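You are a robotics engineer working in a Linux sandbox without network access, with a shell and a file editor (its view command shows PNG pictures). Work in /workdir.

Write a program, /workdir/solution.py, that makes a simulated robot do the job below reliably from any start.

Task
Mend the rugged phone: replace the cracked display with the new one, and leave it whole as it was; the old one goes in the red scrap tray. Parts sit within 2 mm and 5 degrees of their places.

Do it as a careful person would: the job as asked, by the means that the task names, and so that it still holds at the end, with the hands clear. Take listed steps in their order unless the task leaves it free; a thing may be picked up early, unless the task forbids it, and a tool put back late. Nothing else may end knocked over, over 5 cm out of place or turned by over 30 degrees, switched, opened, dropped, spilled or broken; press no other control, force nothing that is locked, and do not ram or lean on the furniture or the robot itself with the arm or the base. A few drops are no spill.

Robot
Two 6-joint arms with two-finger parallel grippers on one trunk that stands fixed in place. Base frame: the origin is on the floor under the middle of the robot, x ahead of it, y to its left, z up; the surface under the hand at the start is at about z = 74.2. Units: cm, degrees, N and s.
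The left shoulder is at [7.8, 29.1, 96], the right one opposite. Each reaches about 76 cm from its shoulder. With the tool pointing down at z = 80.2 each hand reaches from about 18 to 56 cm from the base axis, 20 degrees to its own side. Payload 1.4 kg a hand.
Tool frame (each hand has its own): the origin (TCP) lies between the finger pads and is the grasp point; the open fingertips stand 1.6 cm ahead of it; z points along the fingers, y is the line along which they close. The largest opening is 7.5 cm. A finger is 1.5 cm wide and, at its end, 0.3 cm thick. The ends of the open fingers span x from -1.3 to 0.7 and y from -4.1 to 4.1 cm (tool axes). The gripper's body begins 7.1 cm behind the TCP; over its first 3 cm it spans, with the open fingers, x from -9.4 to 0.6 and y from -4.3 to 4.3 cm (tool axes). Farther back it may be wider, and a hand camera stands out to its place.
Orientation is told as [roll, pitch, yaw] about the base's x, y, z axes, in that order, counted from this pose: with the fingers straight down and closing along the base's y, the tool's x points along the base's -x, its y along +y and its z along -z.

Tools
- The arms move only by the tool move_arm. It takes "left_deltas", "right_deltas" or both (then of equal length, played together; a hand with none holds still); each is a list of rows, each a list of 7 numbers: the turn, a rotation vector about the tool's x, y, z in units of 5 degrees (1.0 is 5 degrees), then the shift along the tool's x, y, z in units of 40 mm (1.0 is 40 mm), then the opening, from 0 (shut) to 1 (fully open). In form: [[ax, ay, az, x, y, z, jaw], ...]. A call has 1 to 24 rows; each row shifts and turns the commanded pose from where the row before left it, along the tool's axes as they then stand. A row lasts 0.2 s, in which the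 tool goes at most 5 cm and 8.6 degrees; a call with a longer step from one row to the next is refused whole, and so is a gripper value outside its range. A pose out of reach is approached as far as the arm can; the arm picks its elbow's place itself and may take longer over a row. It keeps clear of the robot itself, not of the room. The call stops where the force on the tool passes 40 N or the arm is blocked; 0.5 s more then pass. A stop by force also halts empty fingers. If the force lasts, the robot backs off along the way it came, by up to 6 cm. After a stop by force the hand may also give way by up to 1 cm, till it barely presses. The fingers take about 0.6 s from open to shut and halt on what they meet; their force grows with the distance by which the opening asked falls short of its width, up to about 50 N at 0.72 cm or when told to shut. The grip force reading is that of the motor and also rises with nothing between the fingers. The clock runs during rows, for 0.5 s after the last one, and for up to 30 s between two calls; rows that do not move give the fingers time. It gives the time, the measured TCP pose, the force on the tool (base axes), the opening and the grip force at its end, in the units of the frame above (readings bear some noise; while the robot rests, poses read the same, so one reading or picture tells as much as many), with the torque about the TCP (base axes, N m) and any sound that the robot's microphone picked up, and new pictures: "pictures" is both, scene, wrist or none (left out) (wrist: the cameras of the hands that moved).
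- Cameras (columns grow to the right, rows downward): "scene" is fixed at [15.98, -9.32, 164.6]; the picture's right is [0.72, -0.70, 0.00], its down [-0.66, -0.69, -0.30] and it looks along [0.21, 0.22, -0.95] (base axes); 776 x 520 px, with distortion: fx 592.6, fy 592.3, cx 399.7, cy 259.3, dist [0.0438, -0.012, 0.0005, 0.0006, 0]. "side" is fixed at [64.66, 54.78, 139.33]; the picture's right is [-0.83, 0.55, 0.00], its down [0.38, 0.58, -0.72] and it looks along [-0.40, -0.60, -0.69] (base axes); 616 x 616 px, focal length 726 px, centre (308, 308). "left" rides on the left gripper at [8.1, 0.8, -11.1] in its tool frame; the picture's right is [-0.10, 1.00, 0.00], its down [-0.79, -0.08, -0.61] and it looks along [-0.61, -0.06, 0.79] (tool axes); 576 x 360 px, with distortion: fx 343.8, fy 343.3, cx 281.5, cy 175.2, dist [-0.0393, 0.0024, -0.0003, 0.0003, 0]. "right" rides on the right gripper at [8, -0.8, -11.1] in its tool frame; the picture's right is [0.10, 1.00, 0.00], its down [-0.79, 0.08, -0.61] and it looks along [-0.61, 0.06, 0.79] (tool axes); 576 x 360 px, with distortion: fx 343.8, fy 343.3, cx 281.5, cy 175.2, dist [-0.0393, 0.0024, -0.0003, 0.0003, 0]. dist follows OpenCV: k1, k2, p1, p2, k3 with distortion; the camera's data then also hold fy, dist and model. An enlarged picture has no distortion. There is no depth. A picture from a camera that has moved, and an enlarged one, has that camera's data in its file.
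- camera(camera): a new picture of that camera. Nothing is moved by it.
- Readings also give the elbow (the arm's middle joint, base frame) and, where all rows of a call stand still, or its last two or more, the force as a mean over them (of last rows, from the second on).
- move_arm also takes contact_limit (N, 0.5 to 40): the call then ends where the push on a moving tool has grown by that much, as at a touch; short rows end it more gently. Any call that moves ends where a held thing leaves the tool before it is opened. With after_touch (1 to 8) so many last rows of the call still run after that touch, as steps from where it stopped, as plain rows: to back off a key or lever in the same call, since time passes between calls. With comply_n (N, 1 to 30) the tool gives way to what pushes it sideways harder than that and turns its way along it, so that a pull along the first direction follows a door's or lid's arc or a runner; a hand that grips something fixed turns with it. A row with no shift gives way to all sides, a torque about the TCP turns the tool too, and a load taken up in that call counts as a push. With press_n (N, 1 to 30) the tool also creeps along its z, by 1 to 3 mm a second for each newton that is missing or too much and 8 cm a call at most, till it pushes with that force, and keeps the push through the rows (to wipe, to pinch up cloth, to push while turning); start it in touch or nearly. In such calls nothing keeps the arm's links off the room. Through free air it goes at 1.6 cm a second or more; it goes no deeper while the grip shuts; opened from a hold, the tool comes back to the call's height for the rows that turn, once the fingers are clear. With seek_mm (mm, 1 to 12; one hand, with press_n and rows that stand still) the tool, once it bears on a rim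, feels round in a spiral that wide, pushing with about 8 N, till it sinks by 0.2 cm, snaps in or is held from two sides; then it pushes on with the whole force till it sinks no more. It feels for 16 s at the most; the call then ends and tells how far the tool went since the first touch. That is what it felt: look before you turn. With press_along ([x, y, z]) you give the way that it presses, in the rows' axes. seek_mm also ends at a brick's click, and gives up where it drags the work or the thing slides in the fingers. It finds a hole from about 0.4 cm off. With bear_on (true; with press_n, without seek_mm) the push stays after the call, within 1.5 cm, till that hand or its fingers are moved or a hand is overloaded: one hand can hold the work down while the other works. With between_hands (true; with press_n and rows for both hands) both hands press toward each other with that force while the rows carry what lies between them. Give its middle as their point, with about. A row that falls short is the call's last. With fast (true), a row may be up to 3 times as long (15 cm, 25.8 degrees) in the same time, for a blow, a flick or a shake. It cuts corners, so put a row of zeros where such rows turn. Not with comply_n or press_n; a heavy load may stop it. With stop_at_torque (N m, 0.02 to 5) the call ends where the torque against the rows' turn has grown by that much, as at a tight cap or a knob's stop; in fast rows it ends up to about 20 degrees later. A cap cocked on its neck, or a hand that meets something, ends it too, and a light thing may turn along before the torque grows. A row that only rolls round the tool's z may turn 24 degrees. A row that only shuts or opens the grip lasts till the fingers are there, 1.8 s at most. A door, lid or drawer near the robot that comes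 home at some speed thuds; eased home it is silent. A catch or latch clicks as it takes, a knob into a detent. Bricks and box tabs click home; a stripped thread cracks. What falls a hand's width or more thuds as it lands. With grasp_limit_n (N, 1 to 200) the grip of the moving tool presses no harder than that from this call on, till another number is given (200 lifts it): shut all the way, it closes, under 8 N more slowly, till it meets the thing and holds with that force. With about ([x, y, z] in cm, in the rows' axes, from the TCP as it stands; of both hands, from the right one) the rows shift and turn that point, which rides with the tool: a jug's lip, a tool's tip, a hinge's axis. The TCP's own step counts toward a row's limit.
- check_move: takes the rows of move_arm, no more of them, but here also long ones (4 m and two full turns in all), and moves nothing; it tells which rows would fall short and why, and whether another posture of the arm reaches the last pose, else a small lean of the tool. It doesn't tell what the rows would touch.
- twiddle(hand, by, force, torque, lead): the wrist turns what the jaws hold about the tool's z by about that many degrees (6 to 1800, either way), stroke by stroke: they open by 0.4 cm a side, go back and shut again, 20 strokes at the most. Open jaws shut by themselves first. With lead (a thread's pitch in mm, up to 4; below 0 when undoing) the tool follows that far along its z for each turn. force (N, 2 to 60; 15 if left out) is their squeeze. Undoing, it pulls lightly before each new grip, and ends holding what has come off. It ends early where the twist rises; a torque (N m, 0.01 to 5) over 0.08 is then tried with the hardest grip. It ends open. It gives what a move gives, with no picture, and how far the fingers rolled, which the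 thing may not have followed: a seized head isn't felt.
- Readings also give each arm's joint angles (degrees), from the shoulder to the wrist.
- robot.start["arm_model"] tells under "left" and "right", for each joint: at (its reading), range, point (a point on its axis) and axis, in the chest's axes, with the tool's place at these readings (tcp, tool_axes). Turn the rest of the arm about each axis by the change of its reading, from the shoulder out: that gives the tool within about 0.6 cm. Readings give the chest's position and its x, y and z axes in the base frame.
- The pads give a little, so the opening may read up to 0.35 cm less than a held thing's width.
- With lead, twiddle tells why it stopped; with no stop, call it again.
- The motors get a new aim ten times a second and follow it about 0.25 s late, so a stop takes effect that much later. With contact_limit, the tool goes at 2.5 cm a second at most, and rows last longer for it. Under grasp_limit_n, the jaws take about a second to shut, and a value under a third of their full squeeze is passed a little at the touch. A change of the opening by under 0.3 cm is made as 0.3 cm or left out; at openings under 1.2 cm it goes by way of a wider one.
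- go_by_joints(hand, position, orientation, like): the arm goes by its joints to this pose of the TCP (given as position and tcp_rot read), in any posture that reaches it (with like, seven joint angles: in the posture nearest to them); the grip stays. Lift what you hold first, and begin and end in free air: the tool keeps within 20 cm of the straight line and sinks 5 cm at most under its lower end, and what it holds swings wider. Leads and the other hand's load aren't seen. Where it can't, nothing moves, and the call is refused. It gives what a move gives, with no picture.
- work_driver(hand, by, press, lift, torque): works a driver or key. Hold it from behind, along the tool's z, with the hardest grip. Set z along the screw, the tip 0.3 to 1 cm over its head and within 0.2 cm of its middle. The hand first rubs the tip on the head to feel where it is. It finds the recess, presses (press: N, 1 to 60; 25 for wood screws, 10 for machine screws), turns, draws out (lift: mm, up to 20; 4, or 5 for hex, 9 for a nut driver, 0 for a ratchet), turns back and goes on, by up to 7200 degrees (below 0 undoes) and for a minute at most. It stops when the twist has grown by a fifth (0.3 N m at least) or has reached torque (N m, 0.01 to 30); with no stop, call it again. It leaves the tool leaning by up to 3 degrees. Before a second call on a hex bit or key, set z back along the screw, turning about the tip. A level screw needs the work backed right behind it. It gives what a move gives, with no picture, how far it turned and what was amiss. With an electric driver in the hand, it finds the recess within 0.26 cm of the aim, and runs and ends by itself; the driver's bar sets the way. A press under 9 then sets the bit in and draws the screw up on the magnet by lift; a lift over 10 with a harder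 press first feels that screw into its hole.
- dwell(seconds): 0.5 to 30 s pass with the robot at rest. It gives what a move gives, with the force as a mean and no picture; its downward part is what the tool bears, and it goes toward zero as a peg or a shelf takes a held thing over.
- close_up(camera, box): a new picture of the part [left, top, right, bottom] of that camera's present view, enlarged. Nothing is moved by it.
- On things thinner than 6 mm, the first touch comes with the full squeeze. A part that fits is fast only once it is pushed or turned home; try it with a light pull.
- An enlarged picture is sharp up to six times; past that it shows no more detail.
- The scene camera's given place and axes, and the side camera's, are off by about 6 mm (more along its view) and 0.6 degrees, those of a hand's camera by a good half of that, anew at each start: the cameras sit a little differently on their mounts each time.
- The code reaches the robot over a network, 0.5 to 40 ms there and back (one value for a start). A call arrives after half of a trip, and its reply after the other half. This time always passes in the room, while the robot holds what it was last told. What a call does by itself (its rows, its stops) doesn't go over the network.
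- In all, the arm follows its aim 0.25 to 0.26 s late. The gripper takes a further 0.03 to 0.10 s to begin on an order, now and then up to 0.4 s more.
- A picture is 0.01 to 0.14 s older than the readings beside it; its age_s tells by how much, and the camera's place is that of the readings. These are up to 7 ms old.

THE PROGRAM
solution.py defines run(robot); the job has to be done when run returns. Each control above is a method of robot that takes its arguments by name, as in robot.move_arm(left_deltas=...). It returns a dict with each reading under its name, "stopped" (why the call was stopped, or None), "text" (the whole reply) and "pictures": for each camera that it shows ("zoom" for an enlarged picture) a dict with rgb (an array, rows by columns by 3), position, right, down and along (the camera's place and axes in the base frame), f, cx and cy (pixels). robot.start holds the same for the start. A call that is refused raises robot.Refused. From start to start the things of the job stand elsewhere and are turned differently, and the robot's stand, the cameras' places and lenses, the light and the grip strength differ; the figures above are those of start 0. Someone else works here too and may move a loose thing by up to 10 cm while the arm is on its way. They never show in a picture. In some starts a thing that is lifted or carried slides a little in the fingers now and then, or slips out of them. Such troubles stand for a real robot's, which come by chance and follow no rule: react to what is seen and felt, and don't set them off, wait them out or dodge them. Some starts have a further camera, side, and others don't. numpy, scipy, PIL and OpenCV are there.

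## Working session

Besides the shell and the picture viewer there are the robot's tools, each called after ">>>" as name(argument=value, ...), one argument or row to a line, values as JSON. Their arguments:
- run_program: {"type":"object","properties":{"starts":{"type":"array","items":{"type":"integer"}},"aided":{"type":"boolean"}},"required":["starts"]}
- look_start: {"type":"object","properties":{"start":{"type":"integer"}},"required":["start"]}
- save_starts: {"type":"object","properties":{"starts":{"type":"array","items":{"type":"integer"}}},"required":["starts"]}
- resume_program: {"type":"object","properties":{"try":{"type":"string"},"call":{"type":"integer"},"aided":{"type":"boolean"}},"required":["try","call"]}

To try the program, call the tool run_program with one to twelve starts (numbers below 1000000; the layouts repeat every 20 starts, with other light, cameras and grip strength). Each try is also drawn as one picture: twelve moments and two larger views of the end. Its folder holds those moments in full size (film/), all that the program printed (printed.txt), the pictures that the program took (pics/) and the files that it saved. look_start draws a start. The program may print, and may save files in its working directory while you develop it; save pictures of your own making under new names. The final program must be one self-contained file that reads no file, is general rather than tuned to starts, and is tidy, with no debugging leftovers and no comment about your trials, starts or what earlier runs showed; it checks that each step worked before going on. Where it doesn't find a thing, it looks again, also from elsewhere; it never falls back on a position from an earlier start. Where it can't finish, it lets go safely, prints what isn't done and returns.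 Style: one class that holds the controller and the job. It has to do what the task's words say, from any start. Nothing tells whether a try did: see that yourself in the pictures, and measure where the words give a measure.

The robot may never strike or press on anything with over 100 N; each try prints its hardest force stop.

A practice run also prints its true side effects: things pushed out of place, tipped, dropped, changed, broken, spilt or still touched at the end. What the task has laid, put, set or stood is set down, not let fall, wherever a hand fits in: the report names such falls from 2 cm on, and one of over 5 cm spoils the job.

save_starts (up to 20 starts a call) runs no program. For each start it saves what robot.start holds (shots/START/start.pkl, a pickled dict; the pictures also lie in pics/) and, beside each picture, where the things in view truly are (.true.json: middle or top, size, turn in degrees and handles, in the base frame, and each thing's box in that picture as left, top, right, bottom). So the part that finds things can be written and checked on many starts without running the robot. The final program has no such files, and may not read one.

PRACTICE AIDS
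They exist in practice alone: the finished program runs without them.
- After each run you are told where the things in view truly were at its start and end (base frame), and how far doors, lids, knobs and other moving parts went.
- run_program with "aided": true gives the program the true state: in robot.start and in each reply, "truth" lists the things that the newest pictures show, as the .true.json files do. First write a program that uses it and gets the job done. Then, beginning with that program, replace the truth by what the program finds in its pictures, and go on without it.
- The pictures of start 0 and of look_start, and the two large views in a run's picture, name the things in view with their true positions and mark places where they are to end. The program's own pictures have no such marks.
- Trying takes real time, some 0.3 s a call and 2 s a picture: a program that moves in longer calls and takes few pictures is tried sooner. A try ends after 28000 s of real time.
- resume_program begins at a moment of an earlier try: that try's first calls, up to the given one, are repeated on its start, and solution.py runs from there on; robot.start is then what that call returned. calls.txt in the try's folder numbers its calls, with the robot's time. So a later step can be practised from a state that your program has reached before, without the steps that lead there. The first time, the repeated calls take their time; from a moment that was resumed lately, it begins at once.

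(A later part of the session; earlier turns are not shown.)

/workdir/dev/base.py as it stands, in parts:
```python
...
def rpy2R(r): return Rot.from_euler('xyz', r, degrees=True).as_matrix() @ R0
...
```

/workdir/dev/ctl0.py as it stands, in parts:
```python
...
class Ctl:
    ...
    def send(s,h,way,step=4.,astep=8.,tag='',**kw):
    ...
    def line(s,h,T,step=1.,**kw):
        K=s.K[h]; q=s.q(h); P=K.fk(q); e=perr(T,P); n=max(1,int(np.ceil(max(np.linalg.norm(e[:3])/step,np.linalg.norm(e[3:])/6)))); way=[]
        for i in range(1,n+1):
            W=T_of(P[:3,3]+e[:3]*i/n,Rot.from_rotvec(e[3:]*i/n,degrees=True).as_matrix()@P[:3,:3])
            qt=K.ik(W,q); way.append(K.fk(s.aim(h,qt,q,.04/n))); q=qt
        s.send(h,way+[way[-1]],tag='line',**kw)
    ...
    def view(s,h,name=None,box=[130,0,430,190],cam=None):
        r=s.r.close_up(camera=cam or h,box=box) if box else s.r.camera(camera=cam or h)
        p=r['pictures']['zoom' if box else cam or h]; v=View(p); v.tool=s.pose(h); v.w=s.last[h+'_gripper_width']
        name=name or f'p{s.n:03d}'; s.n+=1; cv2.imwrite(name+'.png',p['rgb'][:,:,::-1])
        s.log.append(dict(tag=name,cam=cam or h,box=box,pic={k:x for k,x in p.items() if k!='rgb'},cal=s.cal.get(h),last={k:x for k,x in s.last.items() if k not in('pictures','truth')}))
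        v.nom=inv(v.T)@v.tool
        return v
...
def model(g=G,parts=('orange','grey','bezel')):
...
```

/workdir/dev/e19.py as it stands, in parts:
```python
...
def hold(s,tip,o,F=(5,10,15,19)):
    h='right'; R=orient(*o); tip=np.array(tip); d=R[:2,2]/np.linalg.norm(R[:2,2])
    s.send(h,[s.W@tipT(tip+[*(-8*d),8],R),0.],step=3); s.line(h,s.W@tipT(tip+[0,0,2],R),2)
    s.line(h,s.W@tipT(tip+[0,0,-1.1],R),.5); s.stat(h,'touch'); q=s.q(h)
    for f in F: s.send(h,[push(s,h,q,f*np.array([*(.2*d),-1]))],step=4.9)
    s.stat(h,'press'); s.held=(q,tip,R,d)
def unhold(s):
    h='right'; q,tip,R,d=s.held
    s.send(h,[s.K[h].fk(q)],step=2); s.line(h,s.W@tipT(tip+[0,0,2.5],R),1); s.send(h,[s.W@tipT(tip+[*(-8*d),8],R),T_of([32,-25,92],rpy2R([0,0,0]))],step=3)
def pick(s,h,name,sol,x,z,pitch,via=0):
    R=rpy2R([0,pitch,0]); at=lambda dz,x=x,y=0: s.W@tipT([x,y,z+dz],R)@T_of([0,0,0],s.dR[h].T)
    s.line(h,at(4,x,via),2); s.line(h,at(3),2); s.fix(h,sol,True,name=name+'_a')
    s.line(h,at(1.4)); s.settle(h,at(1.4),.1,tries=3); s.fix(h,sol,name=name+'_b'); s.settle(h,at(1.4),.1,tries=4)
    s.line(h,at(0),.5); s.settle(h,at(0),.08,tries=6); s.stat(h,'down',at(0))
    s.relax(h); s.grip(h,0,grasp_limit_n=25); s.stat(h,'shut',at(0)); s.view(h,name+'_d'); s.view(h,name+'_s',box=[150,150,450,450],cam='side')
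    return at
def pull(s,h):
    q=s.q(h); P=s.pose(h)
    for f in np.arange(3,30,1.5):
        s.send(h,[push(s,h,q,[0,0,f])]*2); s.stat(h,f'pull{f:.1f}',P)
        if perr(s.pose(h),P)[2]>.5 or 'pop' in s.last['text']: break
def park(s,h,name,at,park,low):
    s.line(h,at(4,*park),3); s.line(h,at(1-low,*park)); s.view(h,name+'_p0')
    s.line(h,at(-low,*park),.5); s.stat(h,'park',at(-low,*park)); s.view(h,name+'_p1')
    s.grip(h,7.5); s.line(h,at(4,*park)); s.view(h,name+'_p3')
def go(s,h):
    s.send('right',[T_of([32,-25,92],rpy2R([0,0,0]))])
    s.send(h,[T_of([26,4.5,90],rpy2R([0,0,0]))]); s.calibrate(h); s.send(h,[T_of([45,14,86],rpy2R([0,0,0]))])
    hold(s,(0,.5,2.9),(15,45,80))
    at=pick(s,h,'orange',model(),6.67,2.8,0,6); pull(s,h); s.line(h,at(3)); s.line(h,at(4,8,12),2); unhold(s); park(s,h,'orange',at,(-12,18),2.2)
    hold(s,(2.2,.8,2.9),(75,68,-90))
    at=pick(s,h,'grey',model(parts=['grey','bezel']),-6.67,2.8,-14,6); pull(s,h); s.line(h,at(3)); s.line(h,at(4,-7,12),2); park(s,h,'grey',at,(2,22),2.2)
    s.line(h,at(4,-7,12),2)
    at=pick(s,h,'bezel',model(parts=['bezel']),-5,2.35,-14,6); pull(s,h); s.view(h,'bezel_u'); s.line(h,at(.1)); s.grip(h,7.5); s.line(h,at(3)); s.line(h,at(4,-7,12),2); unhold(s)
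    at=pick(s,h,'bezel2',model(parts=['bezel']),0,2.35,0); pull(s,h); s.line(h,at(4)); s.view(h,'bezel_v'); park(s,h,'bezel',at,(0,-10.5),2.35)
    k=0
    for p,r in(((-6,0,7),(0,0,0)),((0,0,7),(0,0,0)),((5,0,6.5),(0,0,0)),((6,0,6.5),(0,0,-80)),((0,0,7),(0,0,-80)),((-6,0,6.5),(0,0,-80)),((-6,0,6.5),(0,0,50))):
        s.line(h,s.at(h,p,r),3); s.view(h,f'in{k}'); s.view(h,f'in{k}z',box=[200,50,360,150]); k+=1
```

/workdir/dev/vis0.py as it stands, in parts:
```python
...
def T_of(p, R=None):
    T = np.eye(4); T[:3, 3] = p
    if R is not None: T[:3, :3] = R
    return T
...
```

View /tmp/a.png

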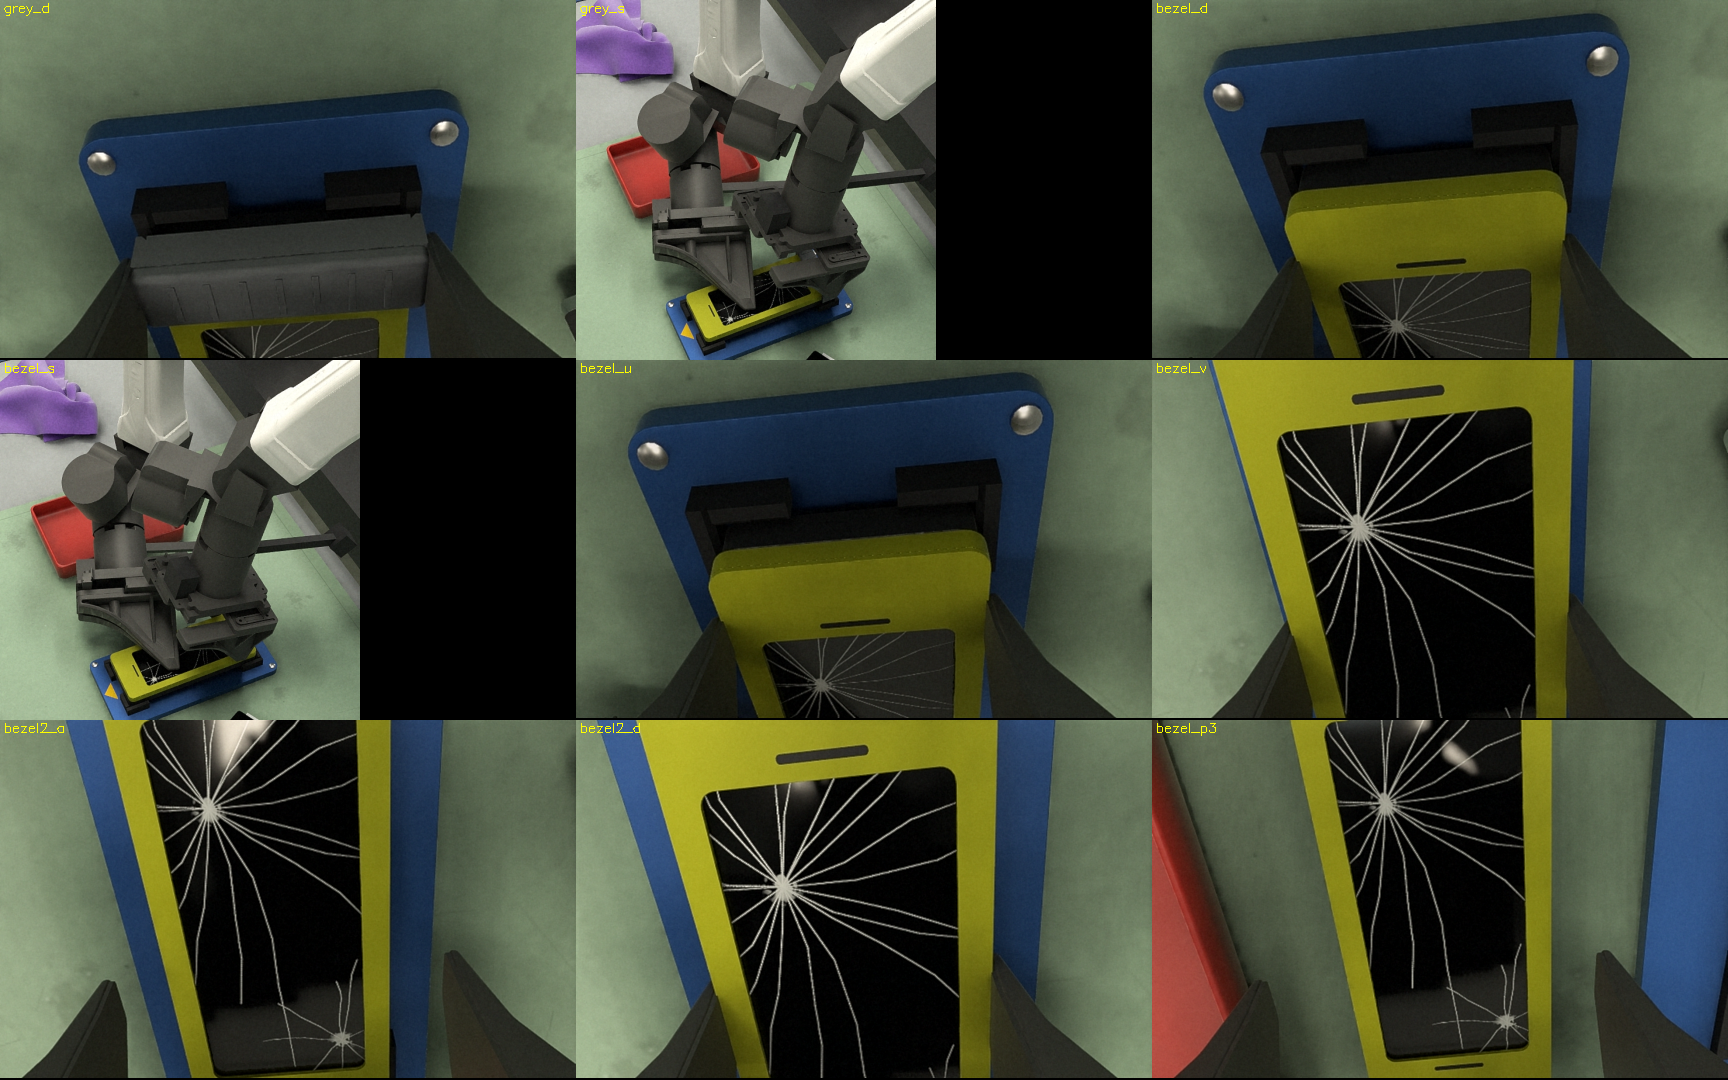

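```bash
cd /workdir; python3 - <<'EOF'
s=open('/workdir/dev/e19.py').read()
a=s.index("    hold(s,(0,.5,2.9)"); b=s.index("    k=0\n")
s=s[:a]+'''    hold(s,(2.2,.8,2.9),(75,68,-90)); s.send(h,[T_of([31,16,84],rpy2R([0,-10,0]))])
    at=pick(s,h,'grey',model(),-6.67,2.8,-14,6); pull(s,h); s.line(h,at(3)); s.line(h,at(4,-7,12),2); park(s,h,'grey',at,(2,22),2.2); unhold(s)
    hold(s,(0,.5,2.9),(15,45,80))
    at=pick(s,h,'orange',model(parts=['orange','bezel']),6.67,2.8,0,8); pull(s,h); s.line(h,at(3)); s.line(h,at(4,8,21),2); s.line(h,at(4,-12,21),2); park(s,h,'orange',at,(-12,18),2.2); s.line(h,at(4,-12,22),2); s.line(h,at(4,6,20),3)
    at=pick(s,h,'bezel',model(parts=['bezel']),6,2.4,0,8); pull(s,h); s.line(h,at(.7)); s.view(h,'bezel_u'); unhold(s); s.line(h,at(4)); s.view(h,'bezel_v'); park(s,h,'bezel',at,(6,-10.5),2.35)
'''+s[b:]
open('/workdir/dev/e20.py','w').write(s)
EOF
(cat dev/base.py dev/vis0.py dev/ctl0.py dev/e20.py) > solution.py
```

```text
(no output)
```

>>> run_program(
  starts=[15],
)

```text
start 15: the program ran to its end; ended at 156 s after 146 calls; force stops 0; side effects: none; picture: runs/020_start15/film.png
truly, at the start (base frame, cm): rugged phone body middle [38.0, 4.5, 76.3], turned -90.0 degrees; new display middle [38.8, 16.9, 75.5], turned -63.0 degrees; phone bezel middle [38.0, 4.5, 77.0], turned -90.0 degrees; orange bumper middle [44.6, 4.5, 77.1], turned -90.0 degrees; grey bumper middle [31.4, 4.5, 77.1], turned -90.0 degrees; cracked display middle [38.0, 4.5, 76.8], turned -90.0 degrees; scrap top [38.0, -18.0, 74.6], turned -90.0 degrees; red scrap tray middle [38.0, -18.0, 75.4], turned -90.0 degrees; purple cloth middle [36.8, -43.2, 75.5], its own corners [[40.0, -36.5, 74.2], [33.7, -41.9, 74.1],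 [31.2, -53.6, 74.1], [47.6, -42.1, 74.1]], 25% lying open; screen rest middle [38.8, 16.9, 74.7], turned -66.0 degrees; leaflet middle [69.7, 0.6, 87.5], turned -88.0 degrees
truly, at the end (base frame, cm): rugged phone body middle [38.0, 4.5, 76.3], turned -90.0 degrees; new display middle [38.8, 16.9, 75.5], turned -63.0 degrees; display bracket middle [44.0, 4.5, 76.9], turned -90.0 degrees; display bracket middle [32.0, 4.5, 76.9], turned -90.0 degrees; phone bezel middle [35.9, -4.7, 74.5], turned -91.0 degrees; orange bumper middle [26.1, 23.2, 74.9], turned -90.0 degrees; grey bumper middle [40.3, 26.5, 74.9], turned -90.0 degrees; cracked display middle [38.1, 4.6, 76.8], turned -90.0 degrees; scrap top [38.0, -18.0, 74.6], turned -90.0 degrees; screen rest middle [38.8, 16.9, 74.7], turned -66.0 degrees; red scrap tray middle [38.0, -18.0, 75.4], turned -90.0 degrees; purple cloth middle [36.8, -43.2, 75.5], its own corners [[40.0, -36.5, 74.2], [33.7, -41.9, 74.1], [31.2, -53.6, 74.1], [47.6, -42.1, 74.1]], 25% lying open; leaflet middle [69.7, 0.6, 87.5], turned -88.0 degrees
.13] F=[-0.9, 0.9, -2.5] w=6.55 g=21.1 
pull13.5   n=33 t=40 p=[31.23, 4.8, 79.1] e=[ 0.1  -0.09  0.62 -0.3  -0.2   0.13] F=[-1.6, 1.0, -3.2] w=6.55 g=21.0 
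park       n=38 t=48 p=[39.81, 26.64, 76.18] e=[-0.32  0.01 -0.15  0.07  0.78  0.12] F=[0.0, -0.1, 3.9] w=6.55 g=21.2 
touch      n=46 t=65 p=[37.26, 5.12, 77.79] e=[ 0.12 -0.41  0.92  0.53 -0.37 -1.07] F=[-2.1, -3.9, 3.3] w=0.0 g=41.4 
press      n=50 t=68 p=[37.36, 4.88, 77.49] e=[  4.37   4.05   7.08   7.27 -14.11  -1.19] F=[-0.8, -1.5, 15.6] w=0.0 g=41.3 
   locate good 154 of 202
   W [38.01  4.84 74.26] -0.78 dR [-0.17 -1.81 -0.01] tool [ 6.95 -0.26  7.48]
   locate good 168 of 220
   W [38.28  5.   74.15] -0.69 dR [-0.47 -2.31 -0.01] tool [ 6.49 -0.11  5.92]
down       n=60 t=80 p=[44.95, 4.87, 78.54] e=[-0.   -0.05 -0.01 -0.03 -0.11  0.11] F=[0.5, -0.4, 1.9] w=7.49 g=0.1 
shut       n=62 t=82 p=[44.94, 4.86, 78.59] e=[-0.01 -0.06  0.04 -0.03 -0.01  0.11] F=[-3.7, 2.6, 0.0] w=6.55 g=20.6 
pull3.0    n=63 t=84 p=[44.91, 4.83, 78.64] e=[-0.03 -0.03  0.05  0.    0.1   0.  ] F=[-2.2, 1.3, -2.1] w=6.55 g=21.9 
pull4.5    n=64 t=84 p=[44.93, 4.86, 78.67] e=[-0.01  0.    0.08 -0.1   0.1   0.  ] F=[-1.2, 0.5, -2.2] w=6.55 g=21.0 
   HEARD pop
pull6.0    n=65 t=85 p=[44.87, 4.87, 78.7] e=[-0.07  0.01  0.11 -0.1   0.1   0.  ] F=[2.2, -1.8, -0.3] w=6.55 g=21.0 
park       n=71 t=96 p=[26.15, 23.3, 76.32] e=[-0.35  0.16 -0.03  0.39  1.39  0.09] F=[1.3, 1.6, 7.0] w=6.55 g=21.1 
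   locate good 223 of 252
   W [37.96  4.84 74.24] -0.89 dR [-0.26 -1.94  0.02] tool [6.4  0.27 6.92]
   locate good 203 of 231
   W [38.09  4.8  74.29] -1.03 dR [-0.27 -1.41  0.  ] tool [5.92 0.19 5.38]
down       n=85 t=116 p=[44.14, 4.73, 78.3] e=[ 0.05  0.04  0.01 -0.23 -0.01 -0.06] F=[-2.5, 0.8, 0.5] w=7.49 g=0.1 
shut       n=87 t=119 p=[44.17, 4.77, 78.33] e=[ 0.08  0.08  0.04 -0.24 -0.11  0.04] F=[3.5, -1.7, 0.5] w=5.94 g=26.0 
pull3.0    n=88 t=120 p=[44.13, 4.78, 78.36] e=[-0.04  0.01  0.03  0.    0.1   0.  ] F=[-1.3, -0.4, -2.1] w=5.94 g=26.1 
pull4.5    n=89 t=121 p=[44.1, 4.8, 78.41] e=[-0.07  0.03  0.08  0.    0.2   0.  ] F=[-1.6, 1.1, -4.0] w=5.94 g=25.8 
pull6.0    n=90 t=122 p=[44.1, 4.81, 78.44] e=[-0.07  0.04  0.11  0.    0.2   0.  ] F=[0.3, -1.4, -5.0] w=5.94 g=26.2 
   HEARD pop
pull7.5    n=91 t=123 p=[44.07, 4.83, 78.67] e=[-0.1   0.06  0.34 -0.1   0.2   0.1 ] F=[1.0, -1.4, -3.8] w=5.94 g=26.0 
park       n=99 t=138 p=[42.07, -4.4, 75.95] e=[-1.83  1.41  0.01 -0.34 -0.41 -0.36] F=[-1.5, 3.5, 2.5] w=5.94 g=26.3
```

```bash
cd /workdir; ls; ls dev runs; ls runs/020_start15; cat runs/020_start15/printed.txt | tail -60
```

```text
dev
pics
runs
shots
solution.py
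start0
dev:
base.py
ctl0.py
e11.py
e12.py
e13.py
e14.py
e15.py
e16.py
e17.py
e18.py
e19.py
e20.py
fing.py
geo1.py
hand.py
kfit.py
mont.py
plot.py
search.py
search2.py
vis0.py

runs:
002_start15
003_start15
004_start15
005_start15
006_start15
007_start15
008_start1
008_start15
008_start19
009_start15
010_start15
011_start15
012_start15
013_start15
014_start15
015_start15
016_start15
017_start15
018_start15
019_start15
020_start15
bezel_a.png
bezel_b.png
bezel_d.png
bezel_p0.png
bezel_p1.png
bezel_p3.png
bezel_s.png
bezel_u.png
bezel_v.png
calleft.png
calls.txt
film
film.png
grey_a.png
grey_b.png
grey_d.png
grey_p0.png
grey_p1.png
grey_p3.png
grey_s.png
in0.png
in0z.png
in1.png
in1z.png
in2.png
in2z.png
in3.png
in3z.png
in4.png
in4z.png
in5.png
in5z.png
in6.png
in6z.png
log.pkl
orange_a.png
orange_b.png
orange_d.png
orange_p0.png
orange_p1.png
orange_p3.png
orange_s.png
pics
printed.txt
solution.py
cal [ 0.21 -0.22 -0.14  0.21  0.   -0.07] 0.17
touch      n=8 t=16 p=[40.08, 3.89, 76.97] e=[-0.39  0.16  0.73 -0.04 -0.39  0.77] F=[-1.9, -1.1, 3.4] w=0.0 g=41.2 
press      n=12 t=18 p=[39.73, 3.91, 76.5] e=[  4.18   3.64   8.72  14.61 -12.6    3.67] F=[-1.2, -2.0, 17.2] w=0.0 g=40.9 
   locate good 252 of 322
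   W [38.14  4.79 74.09] -0.7 dR [ 0.69 -0.96 -0.18] tool [-7.35 -0.4   7.22]
   locate good 207 of 280
   W [38.18  4.65 74.18] -0.87 dR [ 0.51 -1.02 -0.14] tool [-7.13  0.07  5.74]
down       n=23 t=31 p=[31.06, 4.71, 78.48] e=[-0.07 -0.05 -0.05 -0.04  0.08 -0.11] F=[0.3, -0.9, 0.0] w=7.49 g=0.0 
   HEARD pop
shut       n=25 t=33 p=[31.13, 4.89, 78.48] e=[ 0.    0.13 -0.05  0.26  0.07  0.06] F=[-0.5, 1.3, 1.0] w=6.55 g=21.3 
pull3.0    n=26 t=34 p=[31.15, 4.89, 78.5] e=[ 0.02  0.    0.02 -0.   -0.1  -0.  ] F=[-1.1, 0.3, -0.3] w=6.55 g=21.1 
pull4.5    n=27 t=35 p=[31.14, 4.84, 78.51] e=[ 0.01 -0.05  0.03 -0.   -0.1  -0.  ] F=[-0.8, 1.3, -0.4] w=6.55 g=21.0 
pull6.0    n=28 t=36 p=[31.19, 4.9, 78.54] e=[ 0.06  0.01  0.06 -0.1  -0.1   0.08] F=[0.8, -0.9, -2.4] w=6.55 g=21.1 
pull7.5    n=29 t=36 p=[31.16, 4.83, 78.79] e=[ 0.03 -0.06  0.31 -0.2  -0.2  -0.04] F=[-1.0, 0.7, -1.6] w=6.55 g=21.1 
pull9.0    n=30 t=37 p=[31.21, 4.87, 78.81] e=[ 0.08 -0.02  0.33 -0.2  -0.2   0.06] F=[-0.5, 0.8, -2.6] w=6.55 g=21.4 
pull10.5   n=31 t=38 p=[31.21, 4.86, 78.83] e=[ 0.08 -0.03  0.35 -0.2  -0.2   0.16] F=[-0.6, 1.5, -2.4] w=6.55 g=21.7 
pull12.0   n=32 t=39 p=[31.25, 4.84, 78.91] e=[ 0.12 -0.05  0.43 -0.3  -0.2   0.13] F=[-0.9, 0.9, -2.5] w=6.55 g=21.1 
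pull13.5   n=33 t=40 p=[31.23, 4.8, 79.1] e=[ 0.1  -0.09  0.62 -0.3  -0.2   0.13] F=[-1.6, 1.0, -3.2] w=6.55 g=21.0 
park       n=38 t=48 p=[39.81, 26.64, 76.18] e=[-0.32  0.01 -0.15  0.07  0.78  0.12] F=[0.0, -0.1, 3.9] w=6.55 g=21.2 
touch      n=46 t=65 p=[37.26, 5.12, 77.79] e=[ 0.12 -0.41  0.92  0.53 -0.37 -1.07] F=[-2.1, -3.9, 3.3] w=0.0 g=41.4 
press      n=50 t=68 p=[37.36, 4.88, 77.49] e=[  4.37   4.05   7.08   7.27 -14.11  -1.19] F=[-0.8, -1.5, 15.6] w=0.0 g=41.3 
   locate good 154 of 202
   W [38.01  4.84 74.26] -0.78 dR [-0.17 -1.81 -0.01] tool [ 6.95 -0.26  7.48]
   locate good 168 of 220
   W [38.28  5.   74.15] -0.69 dR [-0.47 -2.31 -0.01] tool [ 6.49 -0.11  5.92]
down       n=60 t=80 p=[44.95, 4.87, 78.54] e=[-0.   -0.05 -0.01 -0.03 -0.11  0.11] F=[0.5, -0.4, 1.9] w=7.49 g=0.1 
shut       n=62 t=82 p=[44.94, 4.86, 78.59] e=[-0.01 -0.06  0.04 -0.03 -0.01  0.11] F=[-3.7, 2.6, 0.0] w=6.55 g=20.6 
pull3.0    n=63 t=84 p=[44.91, 4.83, 78.64] e=[-0.03 -0.03  0.05  0.    0.1   0.  ] F=[-2.2, 1.3, -2.1] w=6.55 g=21.9 
pull4.5    n=64 t=84 p=[44.93, 4.86, 78.67] e=[-0.01  0.    0.08 -0.1   0.1   0.  ] F=[-1.2, 0.5, -2.2] w=6.55 g=21.0 
   HEARD pop
pull6.0    n=65 t=85 p=[44.87, 4.87, 78.7] e=[-0.07  0.01  0.11 -0.1   0.1   0.  ] F=[2.2, -1.8, -0.3] w=6.55 g=21.0 
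park       n=71 t=96 p=[26.15, 23.3, 76.32] e=[-0.35  0.16 -0.03  0.39  1.39  0.09] F=[1.3, 1.6, 7.0] w=6.55 g=21.1 
   locate good 223 of 252
   W [37.96  4.84 74.24] -0.89 dR [-0.26 -1.94  0.02] tool [6.4  0.27 6.92]
   locate good 203 of 231
   W [38.09  4.8  74.29] -1.03 dR [-0.27 -1.41  0.  ] tool [5.92 0.19 5.38]
down       n=85 t=116 p=[44.14, 4.73, 78.3] e=[ 0.05  0.04  0.01 -0.23 -0.01 -0.06] F=[-2.5, 0.8, 0.5] w=7.49 g=0.1 
shut       n=87 t=119 p=[44.17, 4.77, 78.33] e=[ 0.08  0.08  0.04 -0.24 -0.11  0.04] F=[3.5, -1.7, 0.5] w=5.94 g=26.0 
pull3.0    n=88 t=120 p=[44.13, 4.78, 78.36] e=[-0.04  0.01  0.03  0.    0.1   0.  ] F=[-1.3, -0.4, -2.1] w=5.94 g=26.1 
pull4.5    n=89 t=121 p=[44.1, 4.8, 78.41] e=[-0.07  0.03  0.08  0.    0.2   0.  ] F=[-1.6, 1.1, -4.0] w=5.94 g=25.8 
pull6.0    n=90 t=122 p=[44.1, 4.81, 78.44] e=[-0.07  0.04  0.11  0.    0.2   0.  ] F=[0.3, -1.4, -5.0] w=5.94 g=26.2 
   HEARD pop
pull7.5    n=91 t=123 p=[44.07, 4.83, 78.67] e=[-0.1   0.06  0.34 -0.1   0.2   0.1 ] F=[1.0, -1.4, -3.8] w=5.94 g=26.0 
park       n=99 t=138 p=[42.07, -4.4, 75.95] e=[-1.83  1.41  0.01 -0.34 -0.41 -0.36] F=[-1.5, 3.5, 2.5] w=5.94 g=26.3 
```

```bash
cd /workdir; cat dev/base.py; cat dev/vis0.py
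```

```text
import numpy as np, cv2, pickle, time
from scipy.spatial.transform import Rotation as Rot
R0 = np.diag([-1., 1., -1.])
def rpy2R(r): return Rot.from_euler('xyz', r, degrees=True).as_matrix() @ R0
def R2rpy(R): return Rot.from_matrix(R @ R0).as_euler('xyz', degrees=True)
class Dev:
    def __init__(s, robot):
        s.r = robot; s.last = robot.start; s.log = []; s.n = 0
        s.cmd = {h: s.pose(h) for h in ('left', 'right')}
        s.jaw = {'left': 1., 'right': 1.}
    def pose(s, h): return np.array(s.last[h+'_position'], float), rpy2R(s.last[h+'_tcp_rot'])
    def rows(s, h, way, step=3.0, astep=6.0):
        p, R = s.cmd[h]; out = []
        for (q, Q, j) in way:
            q = p if q is None else np.array(q, float); Q = R if Q is None else Q
            rv = Rot.from_matrix(R.T @ Q).as_rotvec(degrees=True)
            n = max(1, int(np.ceil(max(np.linalg.norm(q-p)/step, np.linalg.norm(rv)/astep))))
            d = (q-p)/n
            if j is not None: s.jaw[h] = j
            for i in range(n):
                out.append([*(rv/n/5), *(R.T @ d/4), s.jaw[h]])
                R = R @ Rot.from_rotvec(rv/n, degrees=True).as_matrix()
            p = q
        s.cmd[h] = (p, R)
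        return [[float(x) for x in r] for r in out]
    def go(s, h, way, tag='', step=3.0, astep=6.0, **kw):
        rows = s.rows(h, way, step, astep)
        for i in range(0, len(rows), 24):
            s.last = s.r.move_arm(**{h+'_deltas': rows[i:i+24]}, **kw)
        L = s.last
        e = s.pose(h)[0]-s.cmd[h][0]
        er = Rot.from_matrix(s.pose(h)[1] @ s.cmd[h][1].T).as_rotvec(degrees=True)
        print(f"{tag:10s} t={L['time_s']:.1f} cmd={s.cmd[h][0].round(2)} got={L[h+'_position']} e={e.round(2)} er={er.round(1)} F={L[h+'_ft_force']} w={L[h+'_gripper_width']} g={L[h+'_gripper_force']} q={L[h+'_joint angles']} {L['stopped'] or ''}")
        s.log.append(dict(tag=tag, h=h, cmd=s.cmd[h], rows=rows, rep={k: v for k, v in L.items() if k != 'pictures'}))
        return L
    def pic(s, cam, name, box=None):
        r = s.r.camera(camera=cam) if box is None else s.r.close_up(camera=cam, box=box)
        p = r['pictures'][cam if box is None else 'zoom']
        cv2.imwrite(name+'.png', p['rgb'][:, :, ::-1])
        s.log.append(dict(tag=name, cam=cam, box=box, pic={k: v for k, v in p.items() if k != 'rgb'}, rep={k: v for k, v in r.items() if k != 'pictures'}, last={k: v for k, v in s.last.items() if k != 'pictures'}))
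        return p
    def save(s): pickle.dump(s.log, open('log.pkl', 'wb'))

JI = [0, 1, 3, 4, 5, 6]
def T_of(p, R):
    T = np.eye(4); T[:3, :3] = R; T[:3, 3] = p; return T
class Kin:
    def __init__(s, start, h):
        m = start['arm_model'][h]
        C = np.array(start['chest axes'], float).T; c = np.array(start['chest position'], float)
        s.q0 = np.array(m['at'])[JI]; s.rng = np.array(m['range'])[JI]
        s.pt = np.array(m['point'])[JI] @ C.T + c
        ax = np.array(m['axis'])[JI] @ C.T; s.ax = ax/np.linalg.norm(ax, axis=1)[:, None]
        s.M = T_of(C @ m['tcp'] + c, Rot.from_matrix(C @ np.array(m['tool_axes']).T).as_matrix())
    def fk(s, q, jac=False):
        T = np.eye(4); A = []; P = []
        Rs = Rot.from_rotvec(s.ax*(np.asarray(q)-s.q0)[:, None], degrees=True).as_matrix()
        for i in range(6):
            A.append(T[:3, :3] @ s.ax[i]); P.append(T[:3, :3] @ s.pt[i]+T[:3, 3])
            T = T @ T_of(s.pt[i]-Rs[i] @ s.pt[i], Rs[i])
        T = T @ s.M
        if not jac: return T
        A = np.array(A); P = np.array(P)
        return T, np.vstack([np.cross(A, T[:3, 3]-P).T*np.pi/180, A.T])
    def ik(s, T, q):
        q = np.array(q, float)
        for _ in range(30):
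            F, J = s.fk(q, True)
            e = np.r_[T[:3, 3]-F[:3, 3], Rot.from_matrix(T[:3, :3] @ F[:3, :3].T).as_rotvec(degrees=True)]
            if np.abs(e).max() < 1e-5: break
            d = np.linalg.solve(J.T @ J+1e-6*np.eye(6), J.T @ e)
            q += d*min(1, 15/np.abs(d).max())
        return q

def project(p, X):
    d = np.atleast_2d(X)-p['position']
    z = d @ p['along']; x = d @ p['right']/z; y = d @ p['down']/z
    if 'dist' in p:
        k1, k2, p1, p2, k3 = p['dist']; r = x*x+y*y; g = 1+r*(k1+r*(k2+r*k3))
        x, y = x*g+2*p1*x*y+p2*(r+2*x*x), y*g+p1*(r+2*y*y)+2*p2*x*y
    return np.c_[p['cx']+p['f']*x, p['cy']+p.get('fy', p['f'])*y]
import numpy as np, cv2
from scipy.spatial.transform import Rotation as Rot
def T_of(p, R=None):
    T = np.eye(4); T[:3, 3] = p
    if R is not None: T[:3, :3] = R
    return T
def inv(T): return T_of(-T[:3, :3].T @ T[:3, 3], T[:3, :3].T)
def app(T, X): return np.asarray(X) @ T[:3, :3].T + T[:3, 3]
def twist(v): return T_of(v[:3], Rot.from_rotvec(v[3:], degrees=True).as_matrix())
def untwist(T): return np.r_[T[:3, 3], Rot.from_matrix(T[:3, :3]).as_rotvec(degrees=True)]
COLOUR = dict(mat=(118,138,120), blue=(38,61,102), yellow=(148,151,44), orange=(203,97,28), grey=(88,90,88),
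              black=(20,20,20), glass=(18,18,18), metal=(150,152,150), finger=(42,42,42), red=(140,55,50), body=(55,57,58), white=(200,200,195), pcb=(30,90,50))
MATS = list(COLOUR)
def feat(rgb):
    l = np.log(np.asarray(rgb, np.float32)+14)
    return np.stack([0.6*l.mean(-1), l[..., 0]-l[..., 1], (l[..., 0]+l[..., 1])/2-l[..., 2]], -1)
FEAT = feat([COLOUR[m] for m in MATS])
ANG = np.arange(16)*np.pi/8
NORMALS = np.r_[np.c_[np.cos(ANG), np.sin(ANG), 0*ANG], [[0, 0, 1], [0, 0, -1]]]
class Solid:
    def __init__(s, mat, x, y, z, r=0., track=True):
        s.mat = MATS.index(mat); s.track = track
        s.c = np.array([np.mean(x), np.mean(y), np.mean(z)]); s.h = np.array([np.ptp(x), np.ptp(y), np.ptp(z)])/2; s.r = r
        s.n = NORMALS
        s.d = s.n @ s.c + np.abs(s.n) @ (s.h-[r, r, 0]) + np.r_[np.full(16, r), 0, 0]
    def counts(s, step): return [max(1, int(2*(s.h[0]-s.r)/step)) if s.h[0]-s.r > .05 else 0, max(1, int(2*(s.h[1]-s.r)/step)) if s.h[1]-s.r > .05 else 0, int(np.ceil(s.r*1.57/step*1.5))]
    def edges(s, cnt):
        a, b = s.h[0]-s.r, s.h[1]-s.r; P = []; N = []
        for k in range(4):
            n = np.array([np.cos(k*np.pi/2), np.sin(k*np.pi/2)]).round(); t = np.array([-n[1], n[0]])
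            out, half, m = (a, b, cnt[1]) if k % 2 == 0 else (b, a, cnt[0])
            for u in (np.arange(m)+.5)/max(m, 1)*2-1: P.append(n*(out+s.r)+t*half*u); N.append(n)
            for u in (np.arange(cnt[2])+.5)/max(cnt[2], 1)*np.pi/2:
                v = n*np.cos(u)+t*np.sin(u); P.append(n*out+t*half+v*s.r); N.append(v)
        P = np.array(P); N = np.array(N); one = np.ones(len(P))
        X = np.r_[np.c_[P, one*s.h[2]], np.c_[P, -one*s.h[2]]]+s.c
        T = np.c_[-N[:, 1], N[:, 0], 0*one]
        return X, np.r_[T, T]
class Hull:
    track = False
    def __init__(s, mat, pts):
        from scipy.spatial import ConvexHull
        e = np.unique(ConvexHull(pts).equations.round(5), axis=0); e = np.resize(e, (18, 4))
        s.mat = MATS.index(mat); s.n = e[:, :3]; s.d = -e[:, 3]
def fingers(w, m=0.12):
    out = []
    for sg in (1, -1):
        lv = [(1.6+m, -.45, .3), (0.2, -1.75, .65), (-2., -3.7, 1.7), (-7.1, -9.4, 4.2)]
        for a, b in zip(lv, lv[1:]):
            out.append(Hull('finger', [[x, sg*y, z] for z, x0, th in (a, b) for x in (x0-m, .65+m) for y in (w/2-m, w/2+th+m)]))
    out.append(Solid('finger', (-9.6, .8), (-6, 6), (-12, -6.5), track=False))
    return out
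class View:
    def __init__(s, p):
        rgb = p['rgb']; s.f = p['f']; s.c = np.array([p['cx'], p['cy']])-.5
        if 'dist' in p:
            K = np.array([[s.f, 0, s.c[0]], [0, p['fy'], s.c[1]], [0, 0, 1]]); K2 = K.copy(); K2[1, 1] = s.f
            rgb = cv2.undistort(rgb, K, np.array(p['dist']), None, K2)
        s.rgb = rgb.astype(np.float32); s.size = np.array(rgb.shape[1::-1])
        s.T = T_of(p['position'], Rot.from_matrix(np.c_[p['right'], p['down'], p['along']]).as_matrix())
    def px(s, Xc): return Xc[..., :2]/Xc[..., 2:]*s.f+s.c
    def rays(s, uv): return np.c_[(uv-s.c)/s.f, np.ones(len(uv))]
    def at(s, uv):
        m = uv.astype(np.float32)
        return cv2.remap(s.rgb, m[..., 0], m[..., 1], cv2.INTER_LINEAR, borderMode=cv2.BORDER_REPLICATE)
def cast(view, scene, uv):
    """scene: list of (solids, pose in the camera). Returns depth, solid number, material, face."""
    D = view.rays(uv).astype(np.float32); best = np.full(len(uv), 1e3); who = np.full(len(uv), -1); mat = np.zeros(len(uv), int); face = mat.copy(); k = 0
    for solids, T in scene:
        for so in solids:
            n = so.n @ T[:3, :3].T; d = so.d+n @ T[:3, 3]
            den = D @ n.T.astype(np.float32); den[den == 0] = 1e-9; t = d.astype(np.float32)/den
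            en = np.where(den < 0, t, -1e3); f = en.argmax(1); t0 = en.max(1); t1 = np.where(den > 0, t, 1e3).min(1)
            hit = (t0 < t1) & (t0 > 0) & (t0 < best-1e-3)
            best[hit] = t0[hit]; who[hit] = k; mat[hit] = so.mat; face[hit] = f[hit]; k += 1
    return best, who, mat, face
def samples(view, scene, body, step=.25, cnts=None, wide=3.5):
    solids, T = scene[body]; k0 = sum(len(s[0]) for s in scene[:body])
    X = []; TT = []; own = []
    for i, so in enumerate(solids):
        if so.track:
            x, t = so.edges(so.counts(step)); X.append(x); TT.append(t); own += [k0+i]*len(x)
    X = np.concatenate(X); TT = np.concatenate(TT); own = np.array(own); idx = np.arange(len(X))
    Xc = app(T, X); uv = view.px(Xc); tg = view.px(app(T, X+.01*TT))-uv
    ok = (Xc[:, 2] > 1) & (uv > 5).all(1) & (uv < view.size-6).all(1)
    X, Xc, uv, tg, own, idx = X[ok], Xc[ok], uv[ok], tg[ok], own[ok], idx[ok]
    if not len(X): return None
    tg /= np.linalg.norm(tg, axis=1)[:, None]+1e-9; nr = np.c_[-tg[:, 1], tg[:, 0]]
    offs = np.array([-wide, -1., 1., wide])
    dep, who, mat, face = [a.reshape(4, -1) for a in cast(view, scene, (uv+offs[:, None, None]*nr).reshape(-1, 2))]
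    near = (who[1:3] == own) & (np.abs(dep[1:3]-Xc[:, 2]) < .12+4*Xc[:, 2]/view.f)
    fi = MATS.index('finger')
    ok = near.any(0) & (mat[0] == mat[1]) & (mat[2] == mat[3]) & (mat[1] != mat[2]) & (mat != fi).all(0)
    ok &= np.linalg.norm(FEAT[mat[2]]-FEAT[mat[1]], axis=1) > .2
    return dict(X=X[ok], uv=uv[ok], nr=nr[ok], a=mat[1][ok], b=mat[2][ok], idx=idx[ok])
def measure(view, S, reach):
    t = np.arange(-reach-4, reach+4.01, .5); nr = S['nr']; tg = np.c_[nr[:, 1], -nr[:, 0]]
    base = S['uv'][:, None]+t[None, :, None]*nr[:, None]
    prof = sum(view.at(base+k*tg[:, None]) for k in (-1.5, 0, 1.5))/3
    F = feat(prof); e = FEAT[S['b']]-FEAT[S['a']]; size = np.linalg.norm(e, axis=1); e = e/size[:, None]
    G = F[:, 8:]-F[:, :-8]; G = G[:, 4:-4]; tt = t[8:-8]
    pr = np.einsum('ntk,nk->nt', G, e); cs = pr/(np.linalg.norm(G, axis=2)+1e-3)
    sc = np.sqrt(np.clip(pr/size[:, None], 0, 1.5))*np.clip(cs, 0, 1)**3
    j = (sc*(1-.35*(tt/reach)**2)).argmax(1); n = np.arange(len(j)); q = sc[n, j]
    for _ in range(2):
        w = prof[n[:, None], np.clip(j[:, None]+8+np.arange(-6, 7), 0, len(t)-1)]
        A = w[:, :2].mean(1); B = w[:, -2:].mean(1); d = B-A
        u = np.einsum('ntk,nk->nt', w-A[:, None], d)/((d*d).sum(1)[:, None]+1e-3)
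        off = t[np.clip(j+8, 0, len(t)-1)]+(.5-np.clip(u[:, 1:-1], -.2, 1.2)).sum(1)*.5
        j = np.clip(np.round((off-tt[0])*2).astype(int), 0, len(tt)-1)
    return S['uv']+off[:, None]*nr, q
def solve(view, S, M, q, T, prior, scale, pivot):
    T0, sd = prior
    for it in range(6):
        Xc = app(T, S['X']); r = ((view.px(Xc)-M)*S['nr']).sum(1)
        g = np.c_[S['nr'], -(S['nr']*Xc[:, :2]).sum(1)/Xc[:, 2]]*view.f/Xc[:, 2:]; g = g @ T[:3, :3]
        J = np.c_[g, np.cross(S['X']-pivot, g)*np.pi/180]
        w = (q > .35)*q/(1+(r/scale)**2)**2/max(scale, .7)**2
        e = untwist(T_of(-pivot) @ inv(T0) @ T @ T_of(pivot))
        H = J.T @ (J*w[:, None])+np.diag(1/sd**2)
        d = -np.linalg.solve(H, J.T @ (w*r)+e/sd**2)
        T = T @ T_of(pivot) @ twist(d) @ T_of(-pivot)
    return T, r, H
def coarse(view, S, reach):
    k = 3; small = cv2.GaussianBlur(feat(cv2.resize(view.rgb, None, fx=1/k, fy=1/k, interpolation=cv2.INTER_AREA)), (0, 0), .8)
    g = np.arange(-reach, reach+1, k); sh = np.stack(np.meshgrid(g, g), -1).reshape(-1, 2)
    sel = np.linspace(0, len(S['uv'])-1, min(150, len(S['uv']))).astype(int); uv, nr = S['uv'][sel], S['nr'][sel]
    e = FEAT[S['b'][sel]]-FEAT[S['a'][sel]]; size = np.linalg.norm(e, axis=1); e /= size[:, None]
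    def at(o):
        m = ((uv[None]+sh[:, None]+o*nr+.5)/k-.5).astype(np.float32)
        return cv2.remap(small, m[..., 0], m[..., 1], cv2.INTER_LINEAR, borderMode=cv2.BORDER_REPLICATE)
    G = at(5)-at(-5); pr = (G*e).sum(2); cs = pr/(np.linalg.norm(G, axis=2)+.02)
    sc = (np.sqrt(np.clip(pr/size, 0, 1))*np.clip(cs, 0, 1)**3).mean(1)
    return sh[sc.argmax()], sc.max()
def draw(view, S, M=None, q=None, im=None, z=1):
    if im is None: im = cv2.resize(view.rgb.astype(np.uint8)[:, :, ::-1], None, fx=z, fy=z, interpolation=cv2.INTER_CUBIC)
    for i, u in enumerate(S['uv']):
        good = M is None or (q[i] > .35 and abs((M[i]-u) @ S['nr'][i]) < 1)
        cv2.circle(im, tuple(np.round(((u+.5)*z-.5)*16).astype(int)), 14, (0, 255, 0) if good else (255, 0, 255), -1, cv2.LINE_AA, 4)
    return im
```

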